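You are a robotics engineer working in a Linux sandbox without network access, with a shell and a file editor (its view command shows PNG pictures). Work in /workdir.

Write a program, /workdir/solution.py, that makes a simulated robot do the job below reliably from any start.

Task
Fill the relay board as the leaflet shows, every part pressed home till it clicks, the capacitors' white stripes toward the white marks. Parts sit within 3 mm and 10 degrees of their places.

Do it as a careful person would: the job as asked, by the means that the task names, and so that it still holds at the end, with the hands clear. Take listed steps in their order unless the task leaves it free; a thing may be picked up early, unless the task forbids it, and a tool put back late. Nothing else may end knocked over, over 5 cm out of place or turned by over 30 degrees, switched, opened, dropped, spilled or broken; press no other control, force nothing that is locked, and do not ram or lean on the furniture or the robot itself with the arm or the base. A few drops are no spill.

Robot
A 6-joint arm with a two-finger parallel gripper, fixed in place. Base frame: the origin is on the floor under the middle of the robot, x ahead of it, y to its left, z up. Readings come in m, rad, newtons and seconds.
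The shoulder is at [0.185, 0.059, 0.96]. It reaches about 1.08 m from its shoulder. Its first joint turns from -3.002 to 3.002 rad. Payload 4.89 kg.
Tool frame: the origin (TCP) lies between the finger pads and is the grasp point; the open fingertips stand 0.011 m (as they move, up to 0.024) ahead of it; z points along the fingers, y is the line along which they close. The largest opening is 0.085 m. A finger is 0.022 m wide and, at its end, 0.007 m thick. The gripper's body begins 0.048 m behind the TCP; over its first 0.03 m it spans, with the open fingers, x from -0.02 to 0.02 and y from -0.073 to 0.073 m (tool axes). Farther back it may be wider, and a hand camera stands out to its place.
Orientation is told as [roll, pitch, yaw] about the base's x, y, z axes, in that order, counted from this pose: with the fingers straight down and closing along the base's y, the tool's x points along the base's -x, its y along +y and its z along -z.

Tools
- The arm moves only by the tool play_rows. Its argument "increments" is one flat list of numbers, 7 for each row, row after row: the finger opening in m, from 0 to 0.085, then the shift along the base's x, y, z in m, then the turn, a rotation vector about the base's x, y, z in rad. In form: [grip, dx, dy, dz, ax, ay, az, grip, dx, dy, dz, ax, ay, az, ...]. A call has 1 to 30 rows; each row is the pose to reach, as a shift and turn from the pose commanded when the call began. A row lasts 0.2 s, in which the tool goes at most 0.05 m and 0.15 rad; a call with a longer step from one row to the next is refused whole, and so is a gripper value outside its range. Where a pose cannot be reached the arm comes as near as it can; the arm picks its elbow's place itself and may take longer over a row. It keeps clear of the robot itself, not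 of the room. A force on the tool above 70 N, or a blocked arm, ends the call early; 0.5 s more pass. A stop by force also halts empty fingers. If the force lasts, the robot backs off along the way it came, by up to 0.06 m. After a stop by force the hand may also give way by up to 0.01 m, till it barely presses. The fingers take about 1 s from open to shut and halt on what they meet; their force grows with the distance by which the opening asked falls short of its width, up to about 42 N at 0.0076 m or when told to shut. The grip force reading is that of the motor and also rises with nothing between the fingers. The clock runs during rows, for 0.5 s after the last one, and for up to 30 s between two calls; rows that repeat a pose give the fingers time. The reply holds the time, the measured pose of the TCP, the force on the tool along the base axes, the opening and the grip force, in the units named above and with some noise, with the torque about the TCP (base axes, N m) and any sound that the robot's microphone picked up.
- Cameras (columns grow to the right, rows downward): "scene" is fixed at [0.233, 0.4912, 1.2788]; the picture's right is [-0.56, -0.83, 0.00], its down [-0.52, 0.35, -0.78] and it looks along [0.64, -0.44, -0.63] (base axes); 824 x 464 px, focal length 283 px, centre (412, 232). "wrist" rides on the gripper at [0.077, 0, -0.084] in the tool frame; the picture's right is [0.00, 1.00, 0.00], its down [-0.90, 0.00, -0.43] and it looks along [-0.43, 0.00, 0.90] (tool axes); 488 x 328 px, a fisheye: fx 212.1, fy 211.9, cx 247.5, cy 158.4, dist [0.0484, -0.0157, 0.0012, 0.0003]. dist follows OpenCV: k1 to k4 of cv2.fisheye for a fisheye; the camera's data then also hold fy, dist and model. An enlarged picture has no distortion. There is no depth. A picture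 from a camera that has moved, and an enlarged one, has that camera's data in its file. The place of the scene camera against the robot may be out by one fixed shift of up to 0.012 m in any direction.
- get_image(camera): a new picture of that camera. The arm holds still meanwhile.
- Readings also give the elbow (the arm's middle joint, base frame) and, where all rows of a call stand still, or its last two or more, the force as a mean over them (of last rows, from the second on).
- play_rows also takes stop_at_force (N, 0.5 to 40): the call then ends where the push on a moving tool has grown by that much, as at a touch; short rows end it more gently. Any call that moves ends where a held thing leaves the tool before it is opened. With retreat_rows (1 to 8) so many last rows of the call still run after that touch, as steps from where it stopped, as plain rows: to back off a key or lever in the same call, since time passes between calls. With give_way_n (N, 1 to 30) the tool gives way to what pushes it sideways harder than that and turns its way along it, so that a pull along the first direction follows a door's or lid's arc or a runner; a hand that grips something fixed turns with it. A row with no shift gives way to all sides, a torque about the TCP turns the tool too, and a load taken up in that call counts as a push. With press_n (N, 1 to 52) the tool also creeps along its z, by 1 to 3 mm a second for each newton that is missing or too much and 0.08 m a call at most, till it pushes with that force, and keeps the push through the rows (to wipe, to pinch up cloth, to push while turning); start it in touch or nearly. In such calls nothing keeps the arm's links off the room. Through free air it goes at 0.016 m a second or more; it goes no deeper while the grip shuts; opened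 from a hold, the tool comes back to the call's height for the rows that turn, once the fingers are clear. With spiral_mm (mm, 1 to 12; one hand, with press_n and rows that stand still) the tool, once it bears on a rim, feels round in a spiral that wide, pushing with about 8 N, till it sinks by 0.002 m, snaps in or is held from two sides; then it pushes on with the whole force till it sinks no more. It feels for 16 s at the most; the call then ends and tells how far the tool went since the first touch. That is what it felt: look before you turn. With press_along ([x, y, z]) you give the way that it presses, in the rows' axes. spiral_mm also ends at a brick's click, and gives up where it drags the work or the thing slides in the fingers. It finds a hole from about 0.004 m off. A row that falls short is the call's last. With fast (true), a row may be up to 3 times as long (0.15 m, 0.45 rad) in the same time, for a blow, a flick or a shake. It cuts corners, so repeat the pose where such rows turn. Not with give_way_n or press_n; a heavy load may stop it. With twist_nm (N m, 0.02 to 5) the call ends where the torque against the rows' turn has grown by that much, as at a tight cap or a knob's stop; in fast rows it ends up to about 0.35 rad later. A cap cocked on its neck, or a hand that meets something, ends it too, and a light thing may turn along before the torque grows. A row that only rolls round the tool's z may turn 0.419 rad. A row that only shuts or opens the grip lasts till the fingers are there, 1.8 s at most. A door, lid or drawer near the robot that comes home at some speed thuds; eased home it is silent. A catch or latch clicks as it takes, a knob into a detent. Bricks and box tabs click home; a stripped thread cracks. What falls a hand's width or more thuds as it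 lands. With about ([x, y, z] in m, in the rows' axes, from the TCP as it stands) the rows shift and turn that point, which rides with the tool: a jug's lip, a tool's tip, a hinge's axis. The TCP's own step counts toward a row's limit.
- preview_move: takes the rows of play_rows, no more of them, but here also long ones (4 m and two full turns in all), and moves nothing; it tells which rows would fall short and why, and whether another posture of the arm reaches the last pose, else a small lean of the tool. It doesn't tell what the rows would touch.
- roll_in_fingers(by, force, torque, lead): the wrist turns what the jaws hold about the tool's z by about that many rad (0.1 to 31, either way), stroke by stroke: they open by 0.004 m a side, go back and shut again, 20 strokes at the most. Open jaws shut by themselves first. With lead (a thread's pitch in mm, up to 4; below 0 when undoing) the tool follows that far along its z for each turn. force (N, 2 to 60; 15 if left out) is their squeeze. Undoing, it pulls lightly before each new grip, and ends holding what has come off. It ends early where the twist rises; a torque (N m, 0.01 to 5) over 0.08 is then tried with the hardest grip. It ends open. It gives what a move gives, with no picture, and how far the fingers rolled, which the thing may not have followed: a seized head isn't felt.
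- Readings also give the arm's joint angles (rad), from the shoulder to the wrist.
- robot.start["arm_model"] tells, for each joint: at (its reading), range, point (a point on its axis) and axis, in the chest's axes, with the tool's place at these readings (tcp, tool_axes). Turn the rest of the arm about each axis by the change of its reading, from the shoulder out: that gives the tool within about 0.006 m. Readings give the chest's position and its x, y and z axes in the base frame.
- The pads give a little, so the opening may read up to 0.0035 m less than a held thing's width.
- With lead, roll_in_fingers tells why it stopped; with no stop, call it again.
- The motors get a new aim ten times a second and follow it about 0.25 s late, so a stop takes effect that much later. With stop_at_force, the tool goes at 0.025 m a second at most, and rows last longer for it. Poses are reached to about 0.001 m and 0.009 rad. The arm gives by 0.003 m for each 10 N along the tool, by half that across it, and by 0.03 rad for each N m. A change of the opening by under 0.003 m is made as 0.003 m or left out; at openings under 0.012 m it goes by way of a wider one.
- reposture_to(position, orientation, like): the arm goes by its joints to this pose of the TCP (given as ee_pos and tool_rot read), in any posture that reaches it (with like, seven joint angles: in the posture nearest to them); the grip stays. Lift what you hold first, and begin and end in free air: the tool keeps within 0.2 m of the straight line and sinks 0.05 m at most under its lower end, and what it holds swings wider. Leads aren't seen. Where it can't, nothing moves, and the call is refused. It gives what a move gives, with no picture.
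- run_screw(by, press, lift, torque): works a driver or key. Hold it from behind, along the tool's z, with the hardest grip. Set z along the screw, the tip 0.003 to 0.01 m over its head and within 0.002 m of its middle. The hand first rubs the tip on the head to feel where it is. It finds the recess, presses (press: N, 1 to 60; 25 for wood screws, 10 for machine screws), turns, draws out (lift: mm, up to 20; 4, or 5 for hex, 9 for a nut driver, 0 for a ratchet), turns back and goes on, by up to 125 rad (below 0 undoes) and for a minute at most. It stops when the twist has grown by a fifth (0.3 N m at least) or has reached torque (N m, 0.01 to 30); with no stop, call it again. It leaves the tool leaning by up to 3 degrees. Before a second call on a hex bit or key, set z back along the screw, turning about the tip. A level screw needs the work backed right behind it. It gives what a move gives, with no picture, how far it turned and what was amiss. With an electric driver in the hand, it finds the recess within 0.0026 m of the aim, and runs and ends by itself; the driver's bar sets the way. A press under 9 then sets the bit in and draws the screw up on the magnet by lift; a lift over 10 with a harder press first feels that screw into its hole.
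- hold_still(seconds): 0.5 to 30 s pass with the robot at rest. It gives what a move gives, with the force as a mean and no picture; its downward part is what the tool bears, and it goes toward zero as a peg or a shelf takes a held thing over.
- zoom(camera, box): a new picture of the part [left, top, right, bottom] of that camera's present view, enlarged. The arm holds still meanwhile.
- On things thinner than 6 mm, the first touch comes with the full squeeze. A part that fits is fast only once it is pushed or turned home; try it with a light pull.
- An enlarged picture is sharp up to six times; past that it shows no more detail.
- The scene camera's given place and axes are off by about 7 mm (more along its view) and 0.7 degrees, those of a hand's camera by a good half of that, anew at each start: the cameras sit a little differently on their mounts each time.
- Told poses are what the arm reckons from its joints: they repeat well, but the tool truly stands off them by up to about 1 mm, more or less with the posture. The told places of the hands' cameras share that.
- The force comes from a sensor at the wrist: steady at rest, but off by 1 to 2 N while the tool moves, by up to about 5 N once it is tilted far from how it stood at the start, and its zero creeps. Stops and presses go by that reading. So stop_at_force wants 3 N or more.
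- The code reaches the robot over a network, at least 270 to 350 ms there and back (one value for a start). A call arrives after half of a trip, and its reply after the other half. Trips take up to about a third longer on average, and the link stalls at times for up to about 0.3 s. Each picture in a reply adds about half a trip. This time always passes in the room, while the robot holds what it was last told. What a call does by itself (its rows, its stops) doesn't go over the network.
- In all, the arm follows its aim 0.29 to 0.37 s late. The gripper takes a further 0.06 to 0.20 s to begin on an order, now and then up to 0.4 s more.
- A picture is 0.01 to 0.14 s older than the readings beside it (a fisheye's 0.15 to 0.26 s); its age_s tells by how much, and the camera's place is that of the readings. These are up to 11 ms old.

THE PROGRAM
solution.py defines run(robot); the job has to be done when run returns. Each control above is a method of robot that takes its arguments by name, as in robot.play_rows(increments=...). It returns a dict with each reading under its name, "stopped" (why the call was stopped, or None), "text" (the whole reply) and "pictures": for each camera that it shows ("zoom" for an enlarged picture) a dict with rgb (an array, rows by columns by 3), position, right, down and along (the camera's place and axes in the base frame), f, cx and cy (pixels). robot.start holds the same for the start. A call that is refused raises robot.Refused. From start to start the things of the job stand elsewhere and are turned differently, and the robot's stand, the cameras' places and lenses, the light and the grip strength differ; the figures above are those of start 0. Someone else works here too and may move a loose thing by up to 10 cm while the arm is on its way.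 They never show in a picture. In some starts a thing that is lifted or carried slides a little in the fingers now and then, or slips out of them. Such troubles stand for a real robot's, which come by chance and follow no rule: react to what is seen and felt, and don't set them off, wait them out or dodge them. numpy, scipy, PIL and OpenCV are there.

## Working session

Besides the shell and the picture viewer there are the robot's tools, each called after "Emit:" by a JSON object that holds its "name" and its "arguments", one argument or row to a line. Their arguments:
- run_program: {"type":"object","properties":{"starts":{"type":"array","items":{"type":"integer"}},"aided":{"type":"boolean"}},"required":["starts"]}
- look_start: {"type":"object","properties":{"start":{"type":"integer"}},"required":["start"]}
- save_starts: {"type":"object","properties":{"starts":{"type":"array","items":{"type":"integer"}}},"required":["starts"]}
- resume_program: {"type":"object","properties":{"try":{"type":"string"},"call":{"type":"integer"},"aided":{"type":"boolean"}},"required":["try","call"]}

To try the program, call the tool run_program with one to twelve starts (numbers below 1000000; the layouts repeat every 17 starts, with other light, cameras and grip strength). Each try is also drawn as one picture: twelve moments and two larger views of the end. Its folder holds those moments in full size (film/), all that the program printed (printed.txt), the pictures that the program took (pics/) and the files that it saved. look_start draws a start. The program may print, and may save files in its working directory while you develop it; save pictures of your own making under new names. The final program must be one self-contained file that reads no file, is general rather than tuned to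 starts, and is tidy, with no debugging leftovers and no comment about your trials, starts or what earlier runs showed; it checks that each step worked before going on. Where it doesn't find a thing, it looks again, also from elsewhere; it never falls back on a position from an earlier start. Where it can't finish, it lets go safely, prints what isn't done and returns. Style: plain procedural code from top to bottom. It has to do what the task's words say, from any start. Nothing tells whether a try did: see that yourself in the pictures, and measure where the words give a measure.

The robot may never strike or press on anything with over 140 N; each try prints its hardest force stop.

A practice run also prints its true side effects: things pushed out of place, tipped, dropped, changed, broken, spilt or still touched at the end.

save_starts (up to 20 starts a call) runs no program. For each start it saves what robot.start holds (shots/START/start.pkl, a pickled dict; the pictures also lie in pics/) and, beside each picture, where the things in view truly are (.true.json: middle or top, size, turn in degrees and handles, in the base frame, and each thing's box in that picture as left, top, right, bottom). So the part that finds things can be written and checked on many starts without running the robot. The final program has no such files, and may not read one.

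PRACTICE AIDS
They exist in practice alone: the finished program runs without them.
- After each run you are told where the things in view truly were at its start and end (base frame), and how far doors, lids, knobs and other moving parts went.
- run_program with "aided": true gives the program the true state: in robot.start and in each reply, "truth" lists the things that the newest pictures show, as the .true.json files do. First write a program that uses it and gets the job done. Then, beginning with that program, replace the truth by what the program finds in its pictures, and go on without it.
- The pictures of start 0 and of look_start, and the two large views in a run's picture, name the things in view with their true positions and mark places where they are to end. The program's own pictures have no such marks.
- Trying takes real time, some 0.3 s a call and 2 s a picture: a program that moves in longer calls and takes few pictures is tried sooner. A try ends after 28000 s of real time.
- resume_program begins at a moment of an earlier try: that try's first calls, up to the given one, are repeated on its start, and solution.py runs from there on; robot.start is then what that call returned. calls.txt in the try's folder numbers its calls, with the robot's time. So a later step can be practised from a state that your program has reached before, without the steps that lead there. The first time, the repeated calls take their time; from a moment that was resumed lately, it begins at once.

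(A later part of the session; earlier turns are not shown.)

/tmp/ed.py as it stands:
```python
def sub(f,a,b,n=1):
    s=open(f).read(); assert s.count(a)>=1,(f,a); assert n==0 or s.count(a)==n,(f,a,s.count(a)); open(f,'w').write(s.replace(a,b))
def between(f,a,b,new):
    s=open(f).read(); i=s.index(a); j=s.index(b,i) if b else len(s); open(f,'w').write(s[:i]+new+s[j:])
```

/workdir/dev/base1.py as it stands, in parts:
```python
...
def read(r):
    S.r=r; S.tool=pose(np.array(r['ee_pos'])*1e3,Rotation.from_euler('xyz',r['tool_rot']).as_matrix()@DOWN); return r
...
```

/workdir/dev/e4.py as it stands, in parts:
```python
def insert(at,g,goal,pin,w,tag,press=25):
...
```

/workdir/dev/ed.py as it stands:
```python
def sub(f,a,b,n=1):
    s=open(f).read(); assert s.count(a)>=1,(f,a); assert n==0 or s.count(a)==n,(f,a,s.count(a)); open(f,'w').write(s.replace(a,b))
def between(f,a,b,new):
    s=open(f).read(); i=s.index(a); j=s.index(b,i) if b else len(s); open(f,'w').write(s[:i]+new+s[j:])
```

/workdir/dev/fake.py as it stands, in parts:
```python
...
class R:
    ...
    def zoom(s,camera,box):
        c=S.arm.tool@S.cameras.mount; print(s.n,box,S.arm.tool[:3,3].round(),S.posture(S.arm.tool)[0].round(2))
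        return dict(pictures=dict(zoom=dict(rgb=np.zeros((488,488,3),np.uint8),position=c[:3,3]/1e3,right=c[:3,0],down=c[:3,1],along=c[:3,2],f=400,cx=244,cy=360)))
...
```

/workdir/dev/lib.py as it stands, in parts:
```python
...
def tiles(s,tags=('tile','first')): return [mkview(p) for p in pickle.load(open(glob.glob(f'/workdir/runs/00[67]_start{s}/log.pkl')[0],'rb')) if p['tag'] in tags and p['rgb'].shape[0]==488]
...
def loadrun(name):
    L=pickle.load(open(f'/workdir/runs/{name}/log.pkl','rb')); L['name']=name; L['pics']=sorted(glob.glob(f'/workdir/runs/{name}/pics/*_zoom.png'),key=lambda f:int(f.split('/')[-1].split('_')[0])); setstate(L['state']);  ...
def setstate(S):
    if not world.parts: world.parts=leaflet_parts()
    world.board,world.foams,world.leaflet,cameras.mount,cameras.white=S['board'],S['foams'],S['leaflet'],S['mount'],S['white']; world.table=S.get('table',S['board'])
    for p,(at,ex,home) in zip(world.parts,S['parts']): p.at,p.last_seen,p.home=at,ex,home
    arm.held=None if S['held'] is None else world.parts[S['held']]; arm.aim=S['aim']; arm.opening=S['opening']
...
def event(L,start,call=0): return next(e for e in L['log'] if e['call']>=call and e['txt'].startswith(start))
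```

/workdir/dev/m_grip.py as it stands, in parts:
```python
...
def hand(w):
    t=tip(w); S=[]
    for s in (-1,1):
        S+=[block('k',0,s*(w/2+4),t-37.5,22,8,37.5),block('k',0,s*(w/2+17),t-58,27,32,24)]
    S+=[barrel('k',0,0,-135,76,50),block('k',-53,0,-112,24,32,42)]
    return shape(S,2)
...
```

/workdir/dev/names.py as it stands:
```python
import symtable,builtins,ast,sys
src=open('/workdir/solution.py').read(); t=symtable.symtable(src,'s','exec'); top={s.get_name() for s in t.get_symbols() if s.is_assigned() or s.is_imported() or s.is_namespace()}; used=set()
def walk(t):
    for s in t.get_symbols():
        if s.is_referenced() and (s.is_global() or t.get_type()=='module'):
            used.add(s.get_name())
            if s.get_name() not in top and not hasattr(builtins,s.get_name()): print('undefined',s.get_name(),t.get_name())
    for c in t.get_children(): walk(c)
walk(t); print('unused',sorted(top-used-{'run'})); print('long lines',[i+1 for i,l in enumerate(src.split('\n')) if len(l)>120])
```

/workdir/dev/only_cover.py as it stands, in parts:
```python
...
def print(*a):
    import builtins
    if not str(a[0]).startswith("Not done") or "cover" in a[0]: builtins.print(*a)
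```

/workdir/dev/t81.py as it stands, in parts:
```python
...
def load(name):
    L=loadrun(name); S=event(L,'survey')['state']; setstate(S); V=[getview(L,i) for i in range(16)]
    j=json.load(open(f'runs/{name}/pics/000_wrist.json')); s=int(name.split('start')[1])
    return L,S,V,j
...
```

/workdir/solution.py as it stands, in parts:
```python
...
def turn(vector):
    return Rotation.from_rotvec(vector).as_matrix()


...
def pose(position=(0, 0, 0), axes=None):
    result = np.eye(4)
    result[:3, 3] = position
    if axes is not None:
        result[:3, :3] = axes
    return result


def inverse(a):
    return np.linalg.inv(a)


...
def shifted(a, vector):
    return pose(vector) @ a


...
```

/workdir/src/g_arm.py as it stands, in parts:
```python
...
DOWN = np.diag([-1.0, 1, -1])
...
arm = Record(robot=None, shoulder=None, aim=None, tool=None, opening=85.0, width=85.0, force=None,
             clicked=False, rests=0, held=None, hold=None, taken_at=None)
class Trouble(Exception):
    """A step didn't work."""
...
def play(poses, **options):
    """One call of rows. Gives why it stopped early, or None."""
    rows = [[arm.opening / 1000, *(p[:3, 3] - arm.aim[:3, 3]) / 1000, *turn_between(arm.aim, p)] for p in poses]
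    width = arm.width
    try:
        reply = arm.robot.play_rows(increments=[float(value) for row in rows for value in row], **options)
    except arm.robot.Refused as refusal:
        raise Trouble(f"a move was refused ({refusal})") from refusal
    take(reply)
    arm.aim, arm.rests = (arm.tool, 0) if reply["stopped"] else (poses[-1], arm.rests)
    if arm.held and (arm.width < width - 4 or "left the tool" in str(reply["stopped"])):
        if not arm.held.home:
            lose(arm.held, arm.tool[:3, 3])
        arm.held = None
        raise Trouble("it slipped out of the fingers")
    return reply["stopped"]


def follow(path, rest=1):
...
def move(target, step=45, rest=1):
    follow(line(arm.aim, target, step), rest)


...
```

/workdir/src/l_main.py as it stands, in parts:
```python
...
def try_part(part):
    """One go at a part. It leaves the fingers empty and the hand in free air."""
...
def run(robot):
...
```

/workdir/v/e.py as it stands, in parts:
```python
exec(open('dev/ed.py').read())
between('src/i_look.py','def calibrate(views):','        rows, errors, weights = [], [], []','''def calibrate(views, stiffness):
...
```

Emit:
{"name": "run_program", "arguments": {
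  "starts": [7000,7001,7002,7003]
}}

```text
start 7000: the program ran to its end; ended at 1690 s after 552 calls; force stops 0; side effects: none; picture: runs/038_start7000/film.png
truly, at the start (base frame, m): orange relay middle [0.719, 0.248, 0.754], turned 90.0 degrees; blue relay middle [0.746, 0.447, 0.751], turned 39.0 degrees; blue relay middle [0.632, 0.5, 0.751], turned 26.0 degrees; orange relay middle [0.769, 0.153, 0.755], turned 0.0 degrees; cream timer module middle [0.531, -0.237, 0.748], turned 110.0 degrees; yellow fuse middle [0.595, 0.235, 0.75], turned 90.0 degrees; green fuse middle [0.501, 0.279, 0.744], turned -104.0 degrees; red fuse middle [0.862, 0.361, 0.744], turned -164.0 degrees; blue fuse middle [0.528, 0.213, 0.745], turned -179.0 degrees; clear fuse cover middle [0.772, 0.338, 0.758], turned 93.0 degrees; purple capacitor middle [0.779, 0.053, 0.752], turned 94.0 degrees; purple capacitor middle [0.874, -0.223, 0.752], turned -121.0 degrees; two-way terminal plug middle [0.808, -0.15, 0.747], turned -179.0 degrees; three-way terminal plug middle [0.659, -0.335, 0.747], turned -14.0 degrees; four-way terminal plug middle [0.574, -0.275, 0.747], turned 116.0 degrees; gold heat sink middle [0.798, -0.07, 0.751], turned 174.0 degrees
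truly, at the end (base frame, m): orange relay middle [0.718, 0.197, 0.779], turned -90.0 degrees; blue relay middle [0.718, 0.151, 0.779], turned -90.0 degrees; blue relay middle [0.718, 0.105, 0.779], turned -90.0 degrees; orange relay middle [0.718, 0.059, 0.779], turned -90.0 degrees; cream timer module middle [0.718, -0.018, 0.78], turned -90.0 degrees; yellow fuse middle [0.65, 0.191, 0.773], turned 90.0 degrees; green fuse middle [0.65, 0.169, 0.773], turned -90.0 degrees; red fuse middle [0.65, 0.147, 0.773], turned -90.0 degrees; blue fuse middle [0.65, 0.125, 0.773], turned -90.0 degrees; clear fuse cover middle [0.65, 0.158, 0.778], turned -90.0 degrees; purple capacitor middle [0.65, 0.068, 0.78], turned -90.0 degrees; purple capacitor middle [0.65, 0.018, 0.78], turned -90.0 degrees; two-way terminal plug middle [0.584, 0.198, 0.77], turned -90.0 degrees; three-way terminal plug middle [0.584, 0.148, 0.771], turned -90.0 degrees; four-way terminal plug middle [0.584, 0.088, 0.77], turned -90.0 degrees; gold heat sink middle [0.65, -0.037, 0.775], turned -90.0 degrees

start 7001: the program ran to its end; ended at 1372 s after 462 calls; force stops 0; side effects: none; picture: runs/038_start7001/film.png
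truly, at the start (base frame, m): orange relay middle [0.899, 0.221, 0.751], turned -109.0 degrees; blue relay middle [0.833, 0.248, 0.754], turned 90.0 degrees; blue relay middle [0.683, 0.282, 0.751], turned 123.0 degrees; orange relay middle [0.631, 0.179, 0.754], turned -180.0 degrees; cream timer module middle [0.85, -0.082, 0.753], turned 4.0 degrees; yellow fuse middle [0.621, 0.363, 0.744], turned 63.0 degrees; green fuse middle [0.718, 0.524, 0.744], turned -19.0 degrees; red fuse middle [0.593, 0.281, 0.744], turned 24.0 degrees; blue fuse middle [0.633, 0.117, 0.748], turned 180.0 degrees; clear fuse cover middle [0.917, 0.354, 0.758], turned -163.0 degrees; purple capacitor middle [0.64, -0.131, 0.752], turned -21.0 degrees; purple capacitor middle [0.949, -0.256, 0.752], turned -40.0 degrees; two-way terminal plug middle [0.638, -0.261, 0.747], turned -115.0 degrees; three-way terminal plug middle [0.763, -0.361, 0.747], turned 66.0 degrees; four-way terminal plug middle [0.89, -0.219, 0.747], turned -105.0 degrees; gold heat sink middle [0.665, -0.382, 0.751], turned -92.0 degrees
truly, at the end (base frame, m): orange relay middle [0.818, 0.197, 0.779], turned -90.0 degrees; blue relay middle [0.818, 0.105, 0.779], turned -90.0 degrees; blue relay middle [0.818, 0.151, 0.779], turned -90.0 degrees; orange relay middle [0.818, 0.059, 0.779], turned -90.0 degrees; cream timer module middle [0.818, -0.018, 0.78], turned -90.0 degrees; yellow fuse middle [0.75, 0.191, 0.773], turned 90.0 degrees; green fuse middle [0.75, 0.169, 0.773], turned -90.0 degrees; red fuse middle [0.75, 0.147, 0.773], turned -90.0 degrees; blue fuse middle [0.75, 0.125, 0.774], turned -90.0 degrees; clear fuse cover middle [0.75, 0.158, 0.778], turned -90.0 degrees; purple capacitor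 middle [0.75, 0.068, 0.78], turned -90.0 degrees; purple capacitor middle [0.75, 0.018, 0.78], turned -90.0 degrees; two-way terminal plug middle [0.684, 0.198, 0.77], turned -90.0 degrees; three-way terminal plug middle [0.684, 0.148, 0.77], turned -90.0 degrees; four-way terminal plug middle [0.684, 0.088, 0.77], turned -90.0 degrees; gold heat sink middle [0.75, -0.037, 0.775], turned -90.0 degrees

start 7002: the program ran to its end; ended at 1544 s after 523 calls; force stops 0; side effects: none; picture: runs/038_start7002/film.png
truly, at the start (base frame, m): orange relay middle [0.783, 0.201, 0.751], turned 40.0 degrees; blue relay middle [0.551, 0.264, 0.751], turned -60.0 degrees; blue relay middle [0.745, 0.27, 0.751], turned 97.0 degrees; orange relay middle [0.672, 0.518, 0.751], turned 2.0 degrees; cream timer module middle [0.78, -0.137, 0.748], turned 162.0 degrees; yellow fuse middle [0.876, 0.335, 0.744], turned -12.0 degrees; green fuse middle [0.909, 0.412, 0.744], turned 18.0 degrees; red fuse middle [0.761, 0.532, 0.744], turned -96.0 degrees; blue fuse middle [0.569, 0.529, 0.744], turned 151.0 degrees; clear fuse cover middle [0.791, 0.357, 0.758], turned 83.0 degrees; purple capacitor middle [0.828, -0.345, 0.752], turned 147.0 degrees; purple capacitor middle [0.586, -0.347, 0.752], turned 117.0 degrees; two-way terminal plug middle [0.821, -0.238, 0.747], turned 0.0 degrees; three-way terminal plug middle [0.785, -0.35, 0.747], turned -15.0 degrees; four-way terminal plug middle [0.763, -0.184, 0.747], turned -152.0 degrees; gold heat sink middle [0.503, -0.316, 0.751], turned -61.0 degrees
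truly, at the end (base frame, m): orange relay middle [0.718, 0.059, 0.779], turned -90.0 degrees; blue relay middle [0.718, 0.105, 0.779], turned -90.0 degrees; blue relay middle [0.718, 0.151, 0.779], turned -90.0 degrees; orange relay middle [0.718, 0.197, 0.779], turned -90.0 degrees; cream timer module middle [0.718, -0.018, 0.78], turned -90.0 degrees; yellow fuse middle [0.65, 0.191, 0.773], turned -90.0 degrees; green fuse middle [0.65, 0.169, 0.773], turned -90.0 degrees; red fuse middle [0.65, 0.147, 0.773], turned -90.0 degrees; blue fuse middle [0.65, 0.125, 0.773], turned -90.0 degrees; clear fuse cover middle [0.65, 0.158, 0.778], turned -90.0 degrees; purple capacitor middle [0.65, 0.018, 0.78], turned -90.0 degrees; purple capacitor middle [0.65, 0.068, 0.78], turned -90.0 degrees; two-way terminal plug middle [0.584, 0.198, 0.77], turned -90.0 degrees; three-way terminal plug middle [0.584, 0.148, 0.77], turned -90.0 degrees; four-way terminal plug middle [0.584, 0.088, 0.771], turned 90.0 degrees; gold heat sink middle [0.65, -0.037, 0.775], turned -90.0 degrees

start 7003: the program ran to its end; ended at 2209 s after 728 calls; force stops 0; side effects: none; picture: runs/038_start7003/film.png
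truly, at the start (base frame, m): orange relay middle [0.852, 0.248, 0.751], turned -155.0 degrees; blue relay middle [0.798, 0.013, 0.751], turned -3.0 degrees; blue relay middle [0.795, 0.289, 0.751], turned 126.0 degrees; orange relay middle [0.787, 0.127, 0.751], turned -31.0 degrees; cream timer module middle [0.68, -0.505, 0.748], turned -156.0 degrees; yellow fuse middle [0.483, 0.344, 0.744], turned 69.0 degrees; green fuse middle [0.675, 0.103, 0.747], turned 90.0 degrees; red fuse middle [0.553, 0.175, 0.744], turned -54.0 degrees; blue fuse middle [0.534, -0.133, 0.748], turned -180.0 degrees; clear fuse cover middle [0.711, 0.388, 0.758], turned -4.0 degrees; purple capacitor middle [0.569, -0.516, 0.752], turned 151.0 degrees; purple capacitor middle [0.661, -0.454, 0.752], turned -22.0 degrees; two-way terminal plug middle [0.543, -0.445, 0.747], turned 119.0 degrees; three-way terminal plug middle [0.807, -0.098, 0.747], turned 160.0 degrees; four-way terminal plug middle [0.806, -0.231, 0.747], turned -61.0 degrees; gold heat sink middle [0.531, -0.368, 0.751], turned 13.0 degrees
truly, at the end (base frame, m): orange relay middle [0.718, 0.047, 0.779], turned -90.0 degrees; blue relay middle [0.718, 0.001, 0.779], turned -90.0 degrees; blue relay middle [0.718, -0.045, 0.779], turned -90.0 degrees; orange relay middle [0.718, -0.091, 0.779], turned -90.0 degrees; cream timer module middle [0.718, -0.168, 0.78], turned -90.0 degrees; yellow fuse middle [0.65, 0.041, 0.773], turned -90.0 degrees; green fuse middle [0.65, 0.019, 0.774], turned -90.0 degrees; red fuse middle [0.65, -0.003, 0.773], turned -90.0 degrees; blue fuse middle [0.65, -0.025, 0.773], turned -90.0 degrees; clear fuse cover middle [0.65, 0.008, 0.778], turned -90.0 degrees; purple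 capacitor middle [0.65, -0.082, 0.78], turned -90.0 degrees; purple capacitor middle [0.65, -0.132, 0.78], turned -90.0 degrees; two-way terminal plug middle [0.584, 0.048, 0.77], turned 90.0 degrees; three-way terminal plug middle [0.584, -0.002, 0.77], turned 90.0 degrees; four-way terminal plug middle [0.584, -0.062, 0.77], turned 90.0 degrees; gold heat sink middle [0.65, -0.187, 0.775], turned -90.0 degrees
```

```bash
cd /workdir && export OMP_NUM_THREADS=1 OPENBLAS_NUM_THREADS=1; cat dev/endpics.py; python3 dev/endpics.py 038; for s in 7000 7001 7002 7003; do cat runs/038_start$s/printed.txt; done; ls runs/038_start7003 runs/038_start7003/film; head -3 runs/038_start7003/calls.txt
```

```text
# endpics.py RUN : montage of the zoom pictures that show the board late in each try (every knob host view and the last host view)
import sys,glob,cv2,numpy as np
run=sys.argv[1]; tiles=[]
for d in sorted(glob.glob(f'/workdir/runs/{run}_start*')):
    ps=sorted(glob.glob(d+'/pics/*zoom.png'),key=lambda p:int(p.split('/')[-1].split('_')[0]))
    im=cv2.resize(cv2.imread(ps[-1]),(400,400),interpolation=cv2.INTER_AREA).astype(np.float32)
    im=np.clip(im*min(3,235/np.percentile(im,98)),0,255).astype(np.uint8)
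    cv2.putText(im,d.split('start')[1],(5,20),0,0.7,(0,255,255),2); tiles.append(im)
while len(tiles)%4: tiles.append(tiles[0]*0)
cv2.imwrite('/workdir/v/a.png',np.vstack([np.hstack(tiles[i:i+4]) for i in range(0,len(tiles),4)]))
runs/038_start7003:
calls.txt
film
film.png
pics
printed.txt
solution.py

runs/038_start7003/film:
00_0s.png
01_59s.png
02_138s.png
03_228s.png
04_318s.png
05_512s.png
06_720s.png
07_1076s.png
08_1261s.png
09_1558s.png
10_1825s.png
11_2209s.png
1 0.4 s get_image
2 6.6 s play_rows
3 6.9 s zoom
```

View /workdir/v/a.png

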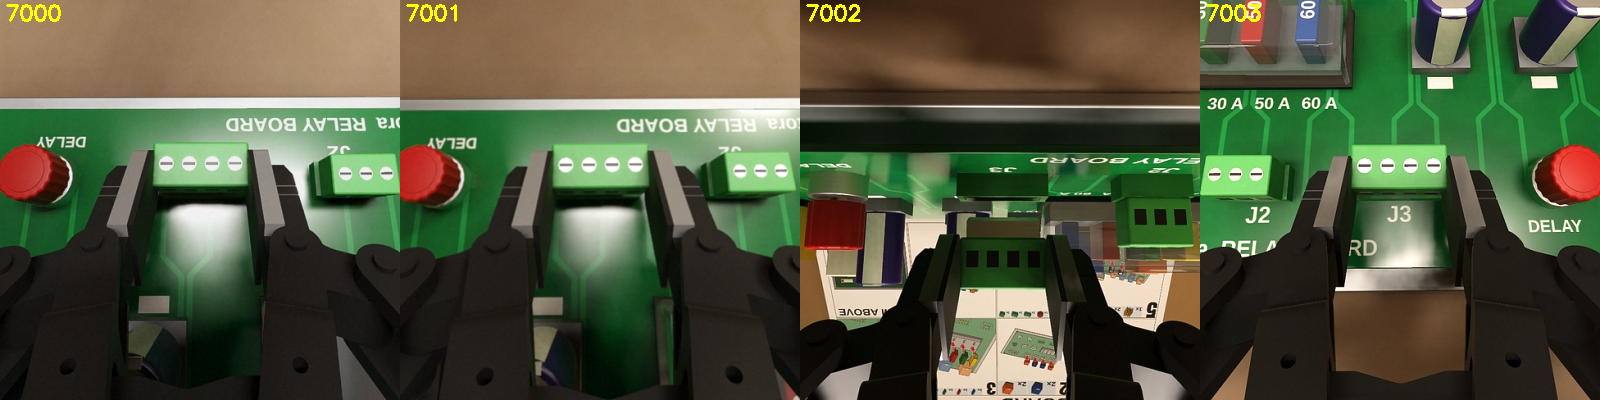

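View /workdir/runs/038_start7003/film.png

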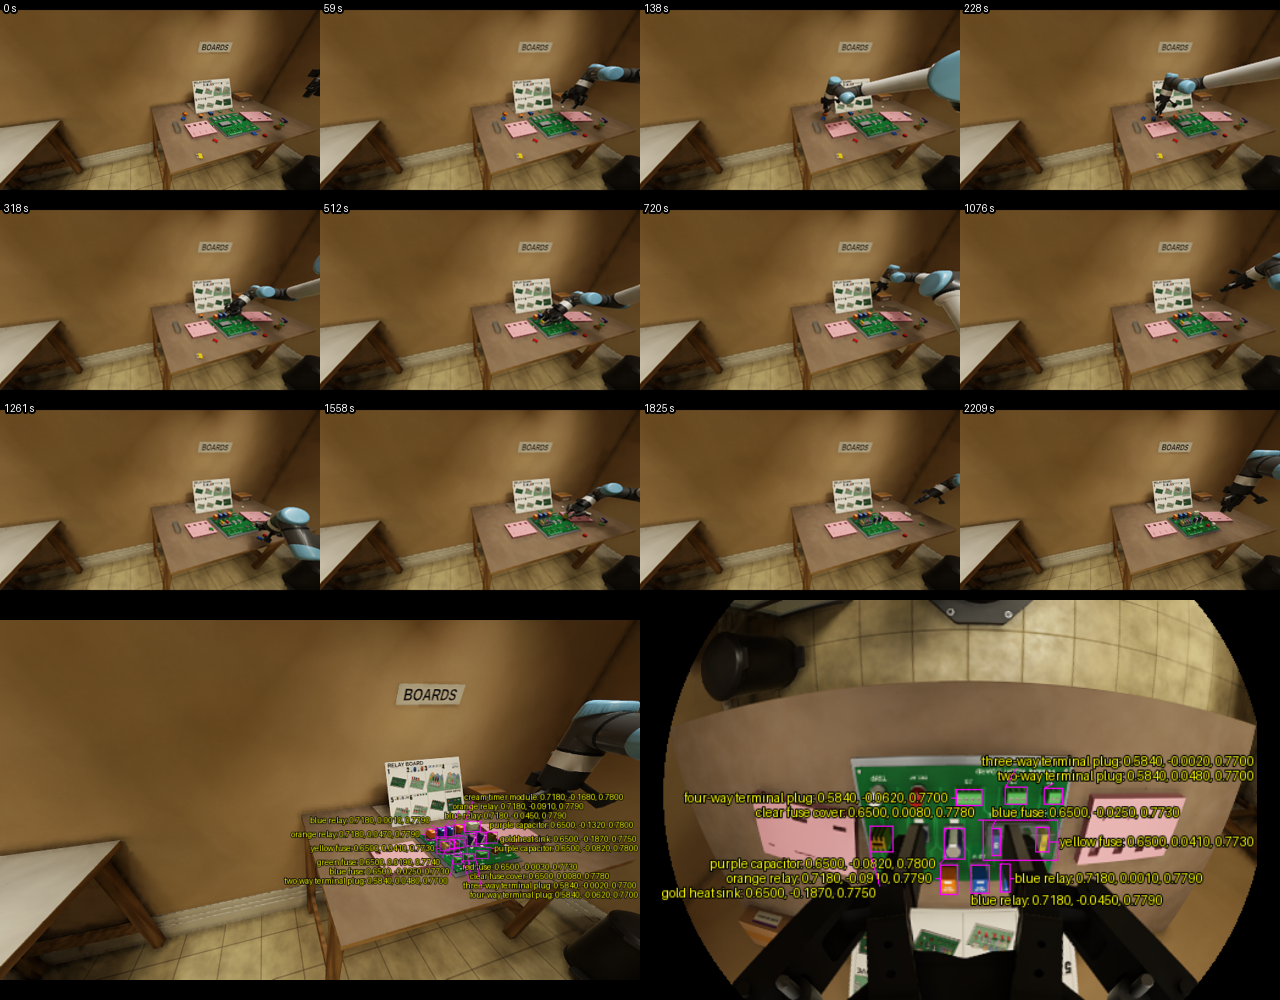

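```bash
cd /workdir && export OMP_NUM_THREADS=1 OPENBLAS_NUM_THREADS=1; cat > dev/sheet.py <<'E'
# sheet.py RUN_startS t0 t1 [step]: contact sheet of the zoom pictures between two times
import sys,glob,cv2,numpy as np
d='/workdir/runs/'+sys.argv[1]; t0,t1=map(float,sys.argv[2:4]); step=int(sys.argv[4]) if len(sys.argv)>4 else 1
ts=[float(l.split()[1]) for l in open(d+'/calls.txt') if l.split()[-1]=='zoom']
ps=sorted(glob.glob(d+'/pics/*zoom.png'),key=lambda p:int(p.split('/')[-1].split('_')[0])); tiles=[]
for t,p in list(zip(ts,ps))[::step]:
    if t0<=t<=t1:
        im=cv2.resize(cv2.imread(p),(130,130),interpolation=cv2.INTER_AREA); cv2.putText(im,f'{t:.0f}',(2,12),0,0.4,(0,255,255),1); tiles.append(im)
while len(tiles)%12: tiles.append(tiles[0]*0)
cv2.imwrite('/workdir/v/a.png',np.vstack([np.hstack(tiles[i:i+12]) for i in range(0,len(tiles),12)])); print(len(tiles))
E
python3 dev/sheet.py 038_start7003 480 1330
```

```text
120
```

View /workdir/v/a.png

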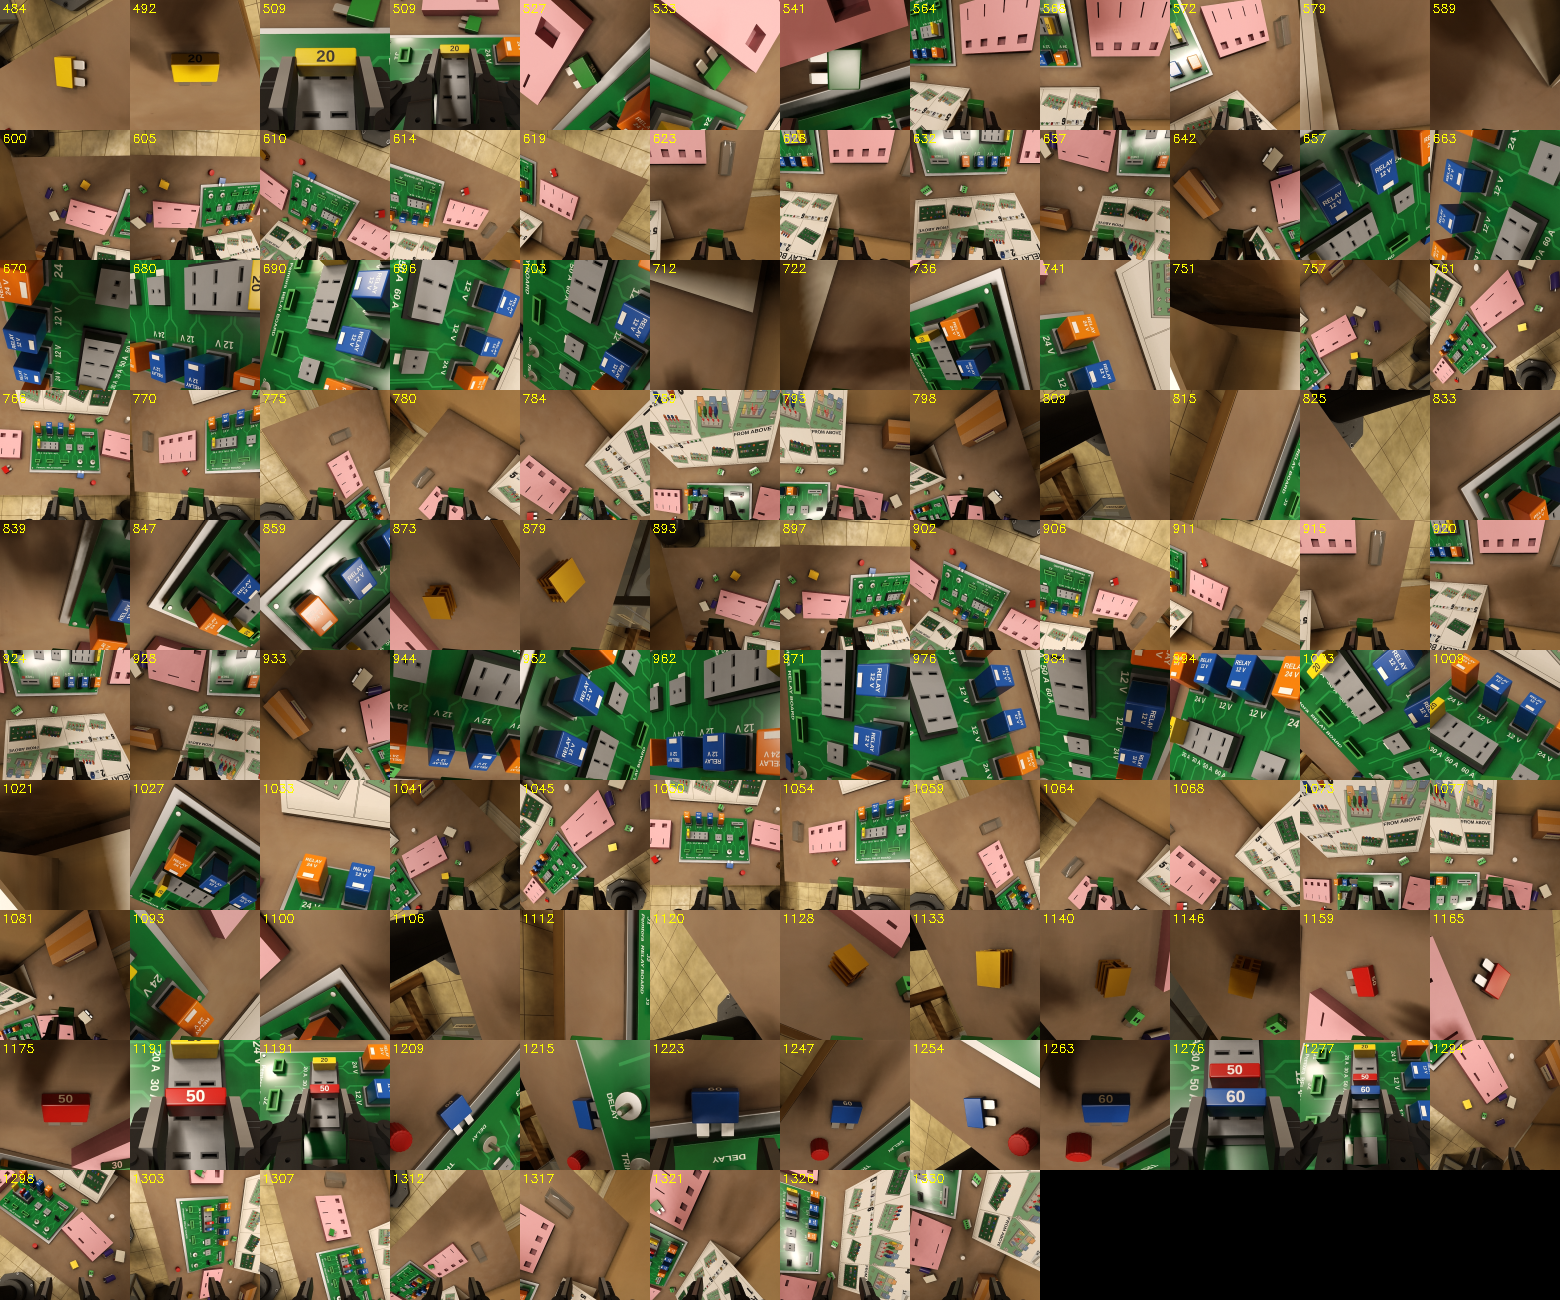

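```bash
cd /workdir && export OMP_NUM_THREADS=1 OPENBLAS_NUM_THREADS=1; python3 - <<'E'
import glob,pickle,sys,collections
sys.path.insert(0,'dev')
n=collections.Counter()
for f in sorted(glob.glob('runs/0[23]*/log.txt')):
    if int(f[5:8])<22: continue
    ls=open(f).read().splitlines(); L=None
    for i,l in enumerate(ls):
        if 'TROUBLE' in l and 'slipped' in l:
            L=L or pickle.load(open(f[:-3]+'pkl','rb')); c=int(l.split()[0])
            w=[round(v['width'],1) for v in L['views'] if v['call']>c][:2]; said='left the tool' in ls[i-1]
            n[said,w[0]>1]+=1
            if w[0]>1 or not said: print(f[5:-8],l[:40],said,w,'|',ls[i-2][:60],'|',ls[i-1][:50])
print(n)
E
sed -n '/^def put_back/,/^def try_part/p' src/l_main.py; awk '$2>538 && $2<566' runs/038_start7003/calls.txt
```

```text
Counter({(True, False): 31})
def put_back():
    """Lay what is still in the fingers where it came from, or else on what lies under the hand."""
    for from_afar in (False, True):
        with suppress(Trouble):
            if arm.held and from_afar:
                withdraw()
            if arm.held:
                put_down(arm.taken_at)
    with suppress(Trouble):
        if arm.held:
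            for _ in range(3):
                if feel(shifted(arm.aim, -100 * Z), 4):
                    break
            let_go(arm.width + 8)


def try_part(part):
175 540.6 s play_rows
176 540.9 s zoom
177 545.3 s play_rows
178 547.0 s play_rows
179 553.8 s play_rows
180 558.8 s play_rows
181 563.5 s play_rows
182 563.8 s zoom
```

```bash
cd /workdir && export OMP_NUM_THREADS=1 OPENBLAS_NUM_THREADS=1; python3 - <<'E'
exec(open('dev/ed.py').read())
sub('src/g_arm.py','''(arm.width < width - 4 or "left the tool" in str(reply["stopped"])):''','''(arm.width < 3 or "left the tool" in str(reply["stopped"])):''')
sub('src/g_arm.py','''        raise Trouble("it slipped out of the fingers")
''','''        raise Trouble("it slipped out of the fingers")
    if arm.held and arm.width < width - 4:
        raise Trouble("it turned in the fingers")
''')
sub('src/l_main.py','''    """Lay what is still in the fingers where it came from, or else on what lies under the hand."""
    for from_afar in (False, True):''','''    """Lay what is still in the fingers where it came from, or else on what is under it. What has clicked stays."""
    for from_afar in () if arm.clicked else (False, True):''')
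E
diff -r old/src_038 src; dev/build.sh final; python3 dev/names.py; awk 'length>120' solution.py
cat > dev/t87.py <<'E'
# fake robot: a held part turns (width drops), slips, or clicks and turns
from lib import *
import lib
G=run.__globals__
L=loadrun('036_start6012'); e=event(L,'hold',100)
for case in ('turn','slip','late slip','click+turn'):
    setstate(e['state']); arm.tool=arm.aim=e['tool']; arm.hold=e['hold']; arm.width=28.; arm.opening=0.; arm.clicked=False; p=arm.held; p.home=False
    arm.taken_at=shifted(p.at@inverse(arm.hold),0*Z); log=[]
    class R:
        Refused=KeyError; n=0; start={'joint angles':[]}
        def play_rows(s,increments,**o):
            s.n+=1; r=np.array(increments).reshape(-1,7)[-1]; t=pose(arm.aim[:3,3]+1000*r[1:4],turn(r[4:])@arm.aim[:3,:3])
            w={'turn':21,'slip':0,'late slip':21 if s.n==1 else 0,'click+turn':21}[case] if r[0]==0 else r[0]*1000
            log.append((round(r[0]*1000),(t[:3,3]-arm.taken_at[:3,3]).round().astype(int).tolist(),o.get('stop_at_force')))
            return dict(ee_pos=t[:3,3]/1000,tool_rot=Rotation.from_matrix(t[:3,:3]@DOWN).as_euler('xyz'),gripper_width=w/1000,wrist_force=[0,0,0],heard='snap' if 'click' in case and s.n==1 else None,
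                        stopped='left the tool' if case=='slip' and s.n==1 else 'force' if o and 'click' in case else None)
    arm.robot=R(); G['note']=lambda *a,**k:None
    def fit(part): move(shifted(arm.aim,-3*Z))
    G['fit_part']=fit; G['_tb']=__import__('traceback')
    try_part(p); print(case,'|',p.trouble,'| held',arm.held is not None,'known',p.at is not None,log)
E
python3 dev/t87.py
```

```text
diff -r old/src_038/g_arm.py src/g_arm.py
85c85
<     if arm.held and (arm.width < width - 4 or "left the tool" in str(reply["stopped"])):
---
>     if arm.held and (arm.width < 3 or "left the tool" in str(reply["stopped"])):
89a90,91
>     if arm.held and arm.width < width - 4:
>         raise Trouble("it turned in the fingers")
diff -r old/src_038/l_main.py src/l_main.py
70,71c70,71
<     """Lay what is still in the fingers where it came from, or else on what lies under the hand."""
<     for from_afar in (False, True):
---
>     """Lay what is still in the fingers where it came from, or else on what is under it. What has clicked stays."""
>     for from_afar in () if arm.clicked else (False, True):
2051 solution.py
unused []
long lines []
turn | it turned in the fingers | held False known True [(0, [-40, -346, 42], None), (0, [-16, -136, 112], None), (0, [0, 0, 12], None), (0, [0, 0, -4], 4), (29, [0, 0, -4], None), (29, [0, 0, 36], None), (29, [-237, -304, 207], None)]
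slip | it slipped out of the fingers | held False known False [(0, [-40, -346, 42], None), (0, [-237, -304, 207], None)]
late slip | it turned in the fingers | held False known False [(0, [-40, -346, 42], None), (0, [-16, -136, 112], None), (0, [-237, -304, 207], None)]
click+turn | it turned in the fingers | held False known True [(0, [-40, -346, 42], None), (0, [-40, -346, -58], 4), (29, [-40, -346, -58], None), (29, [-40, -346, -18], None), (29, [-237, -304, 207], None)]
```

```bash
cd /workdir && cp -r src old/src_039
```

```text
(no output)
```

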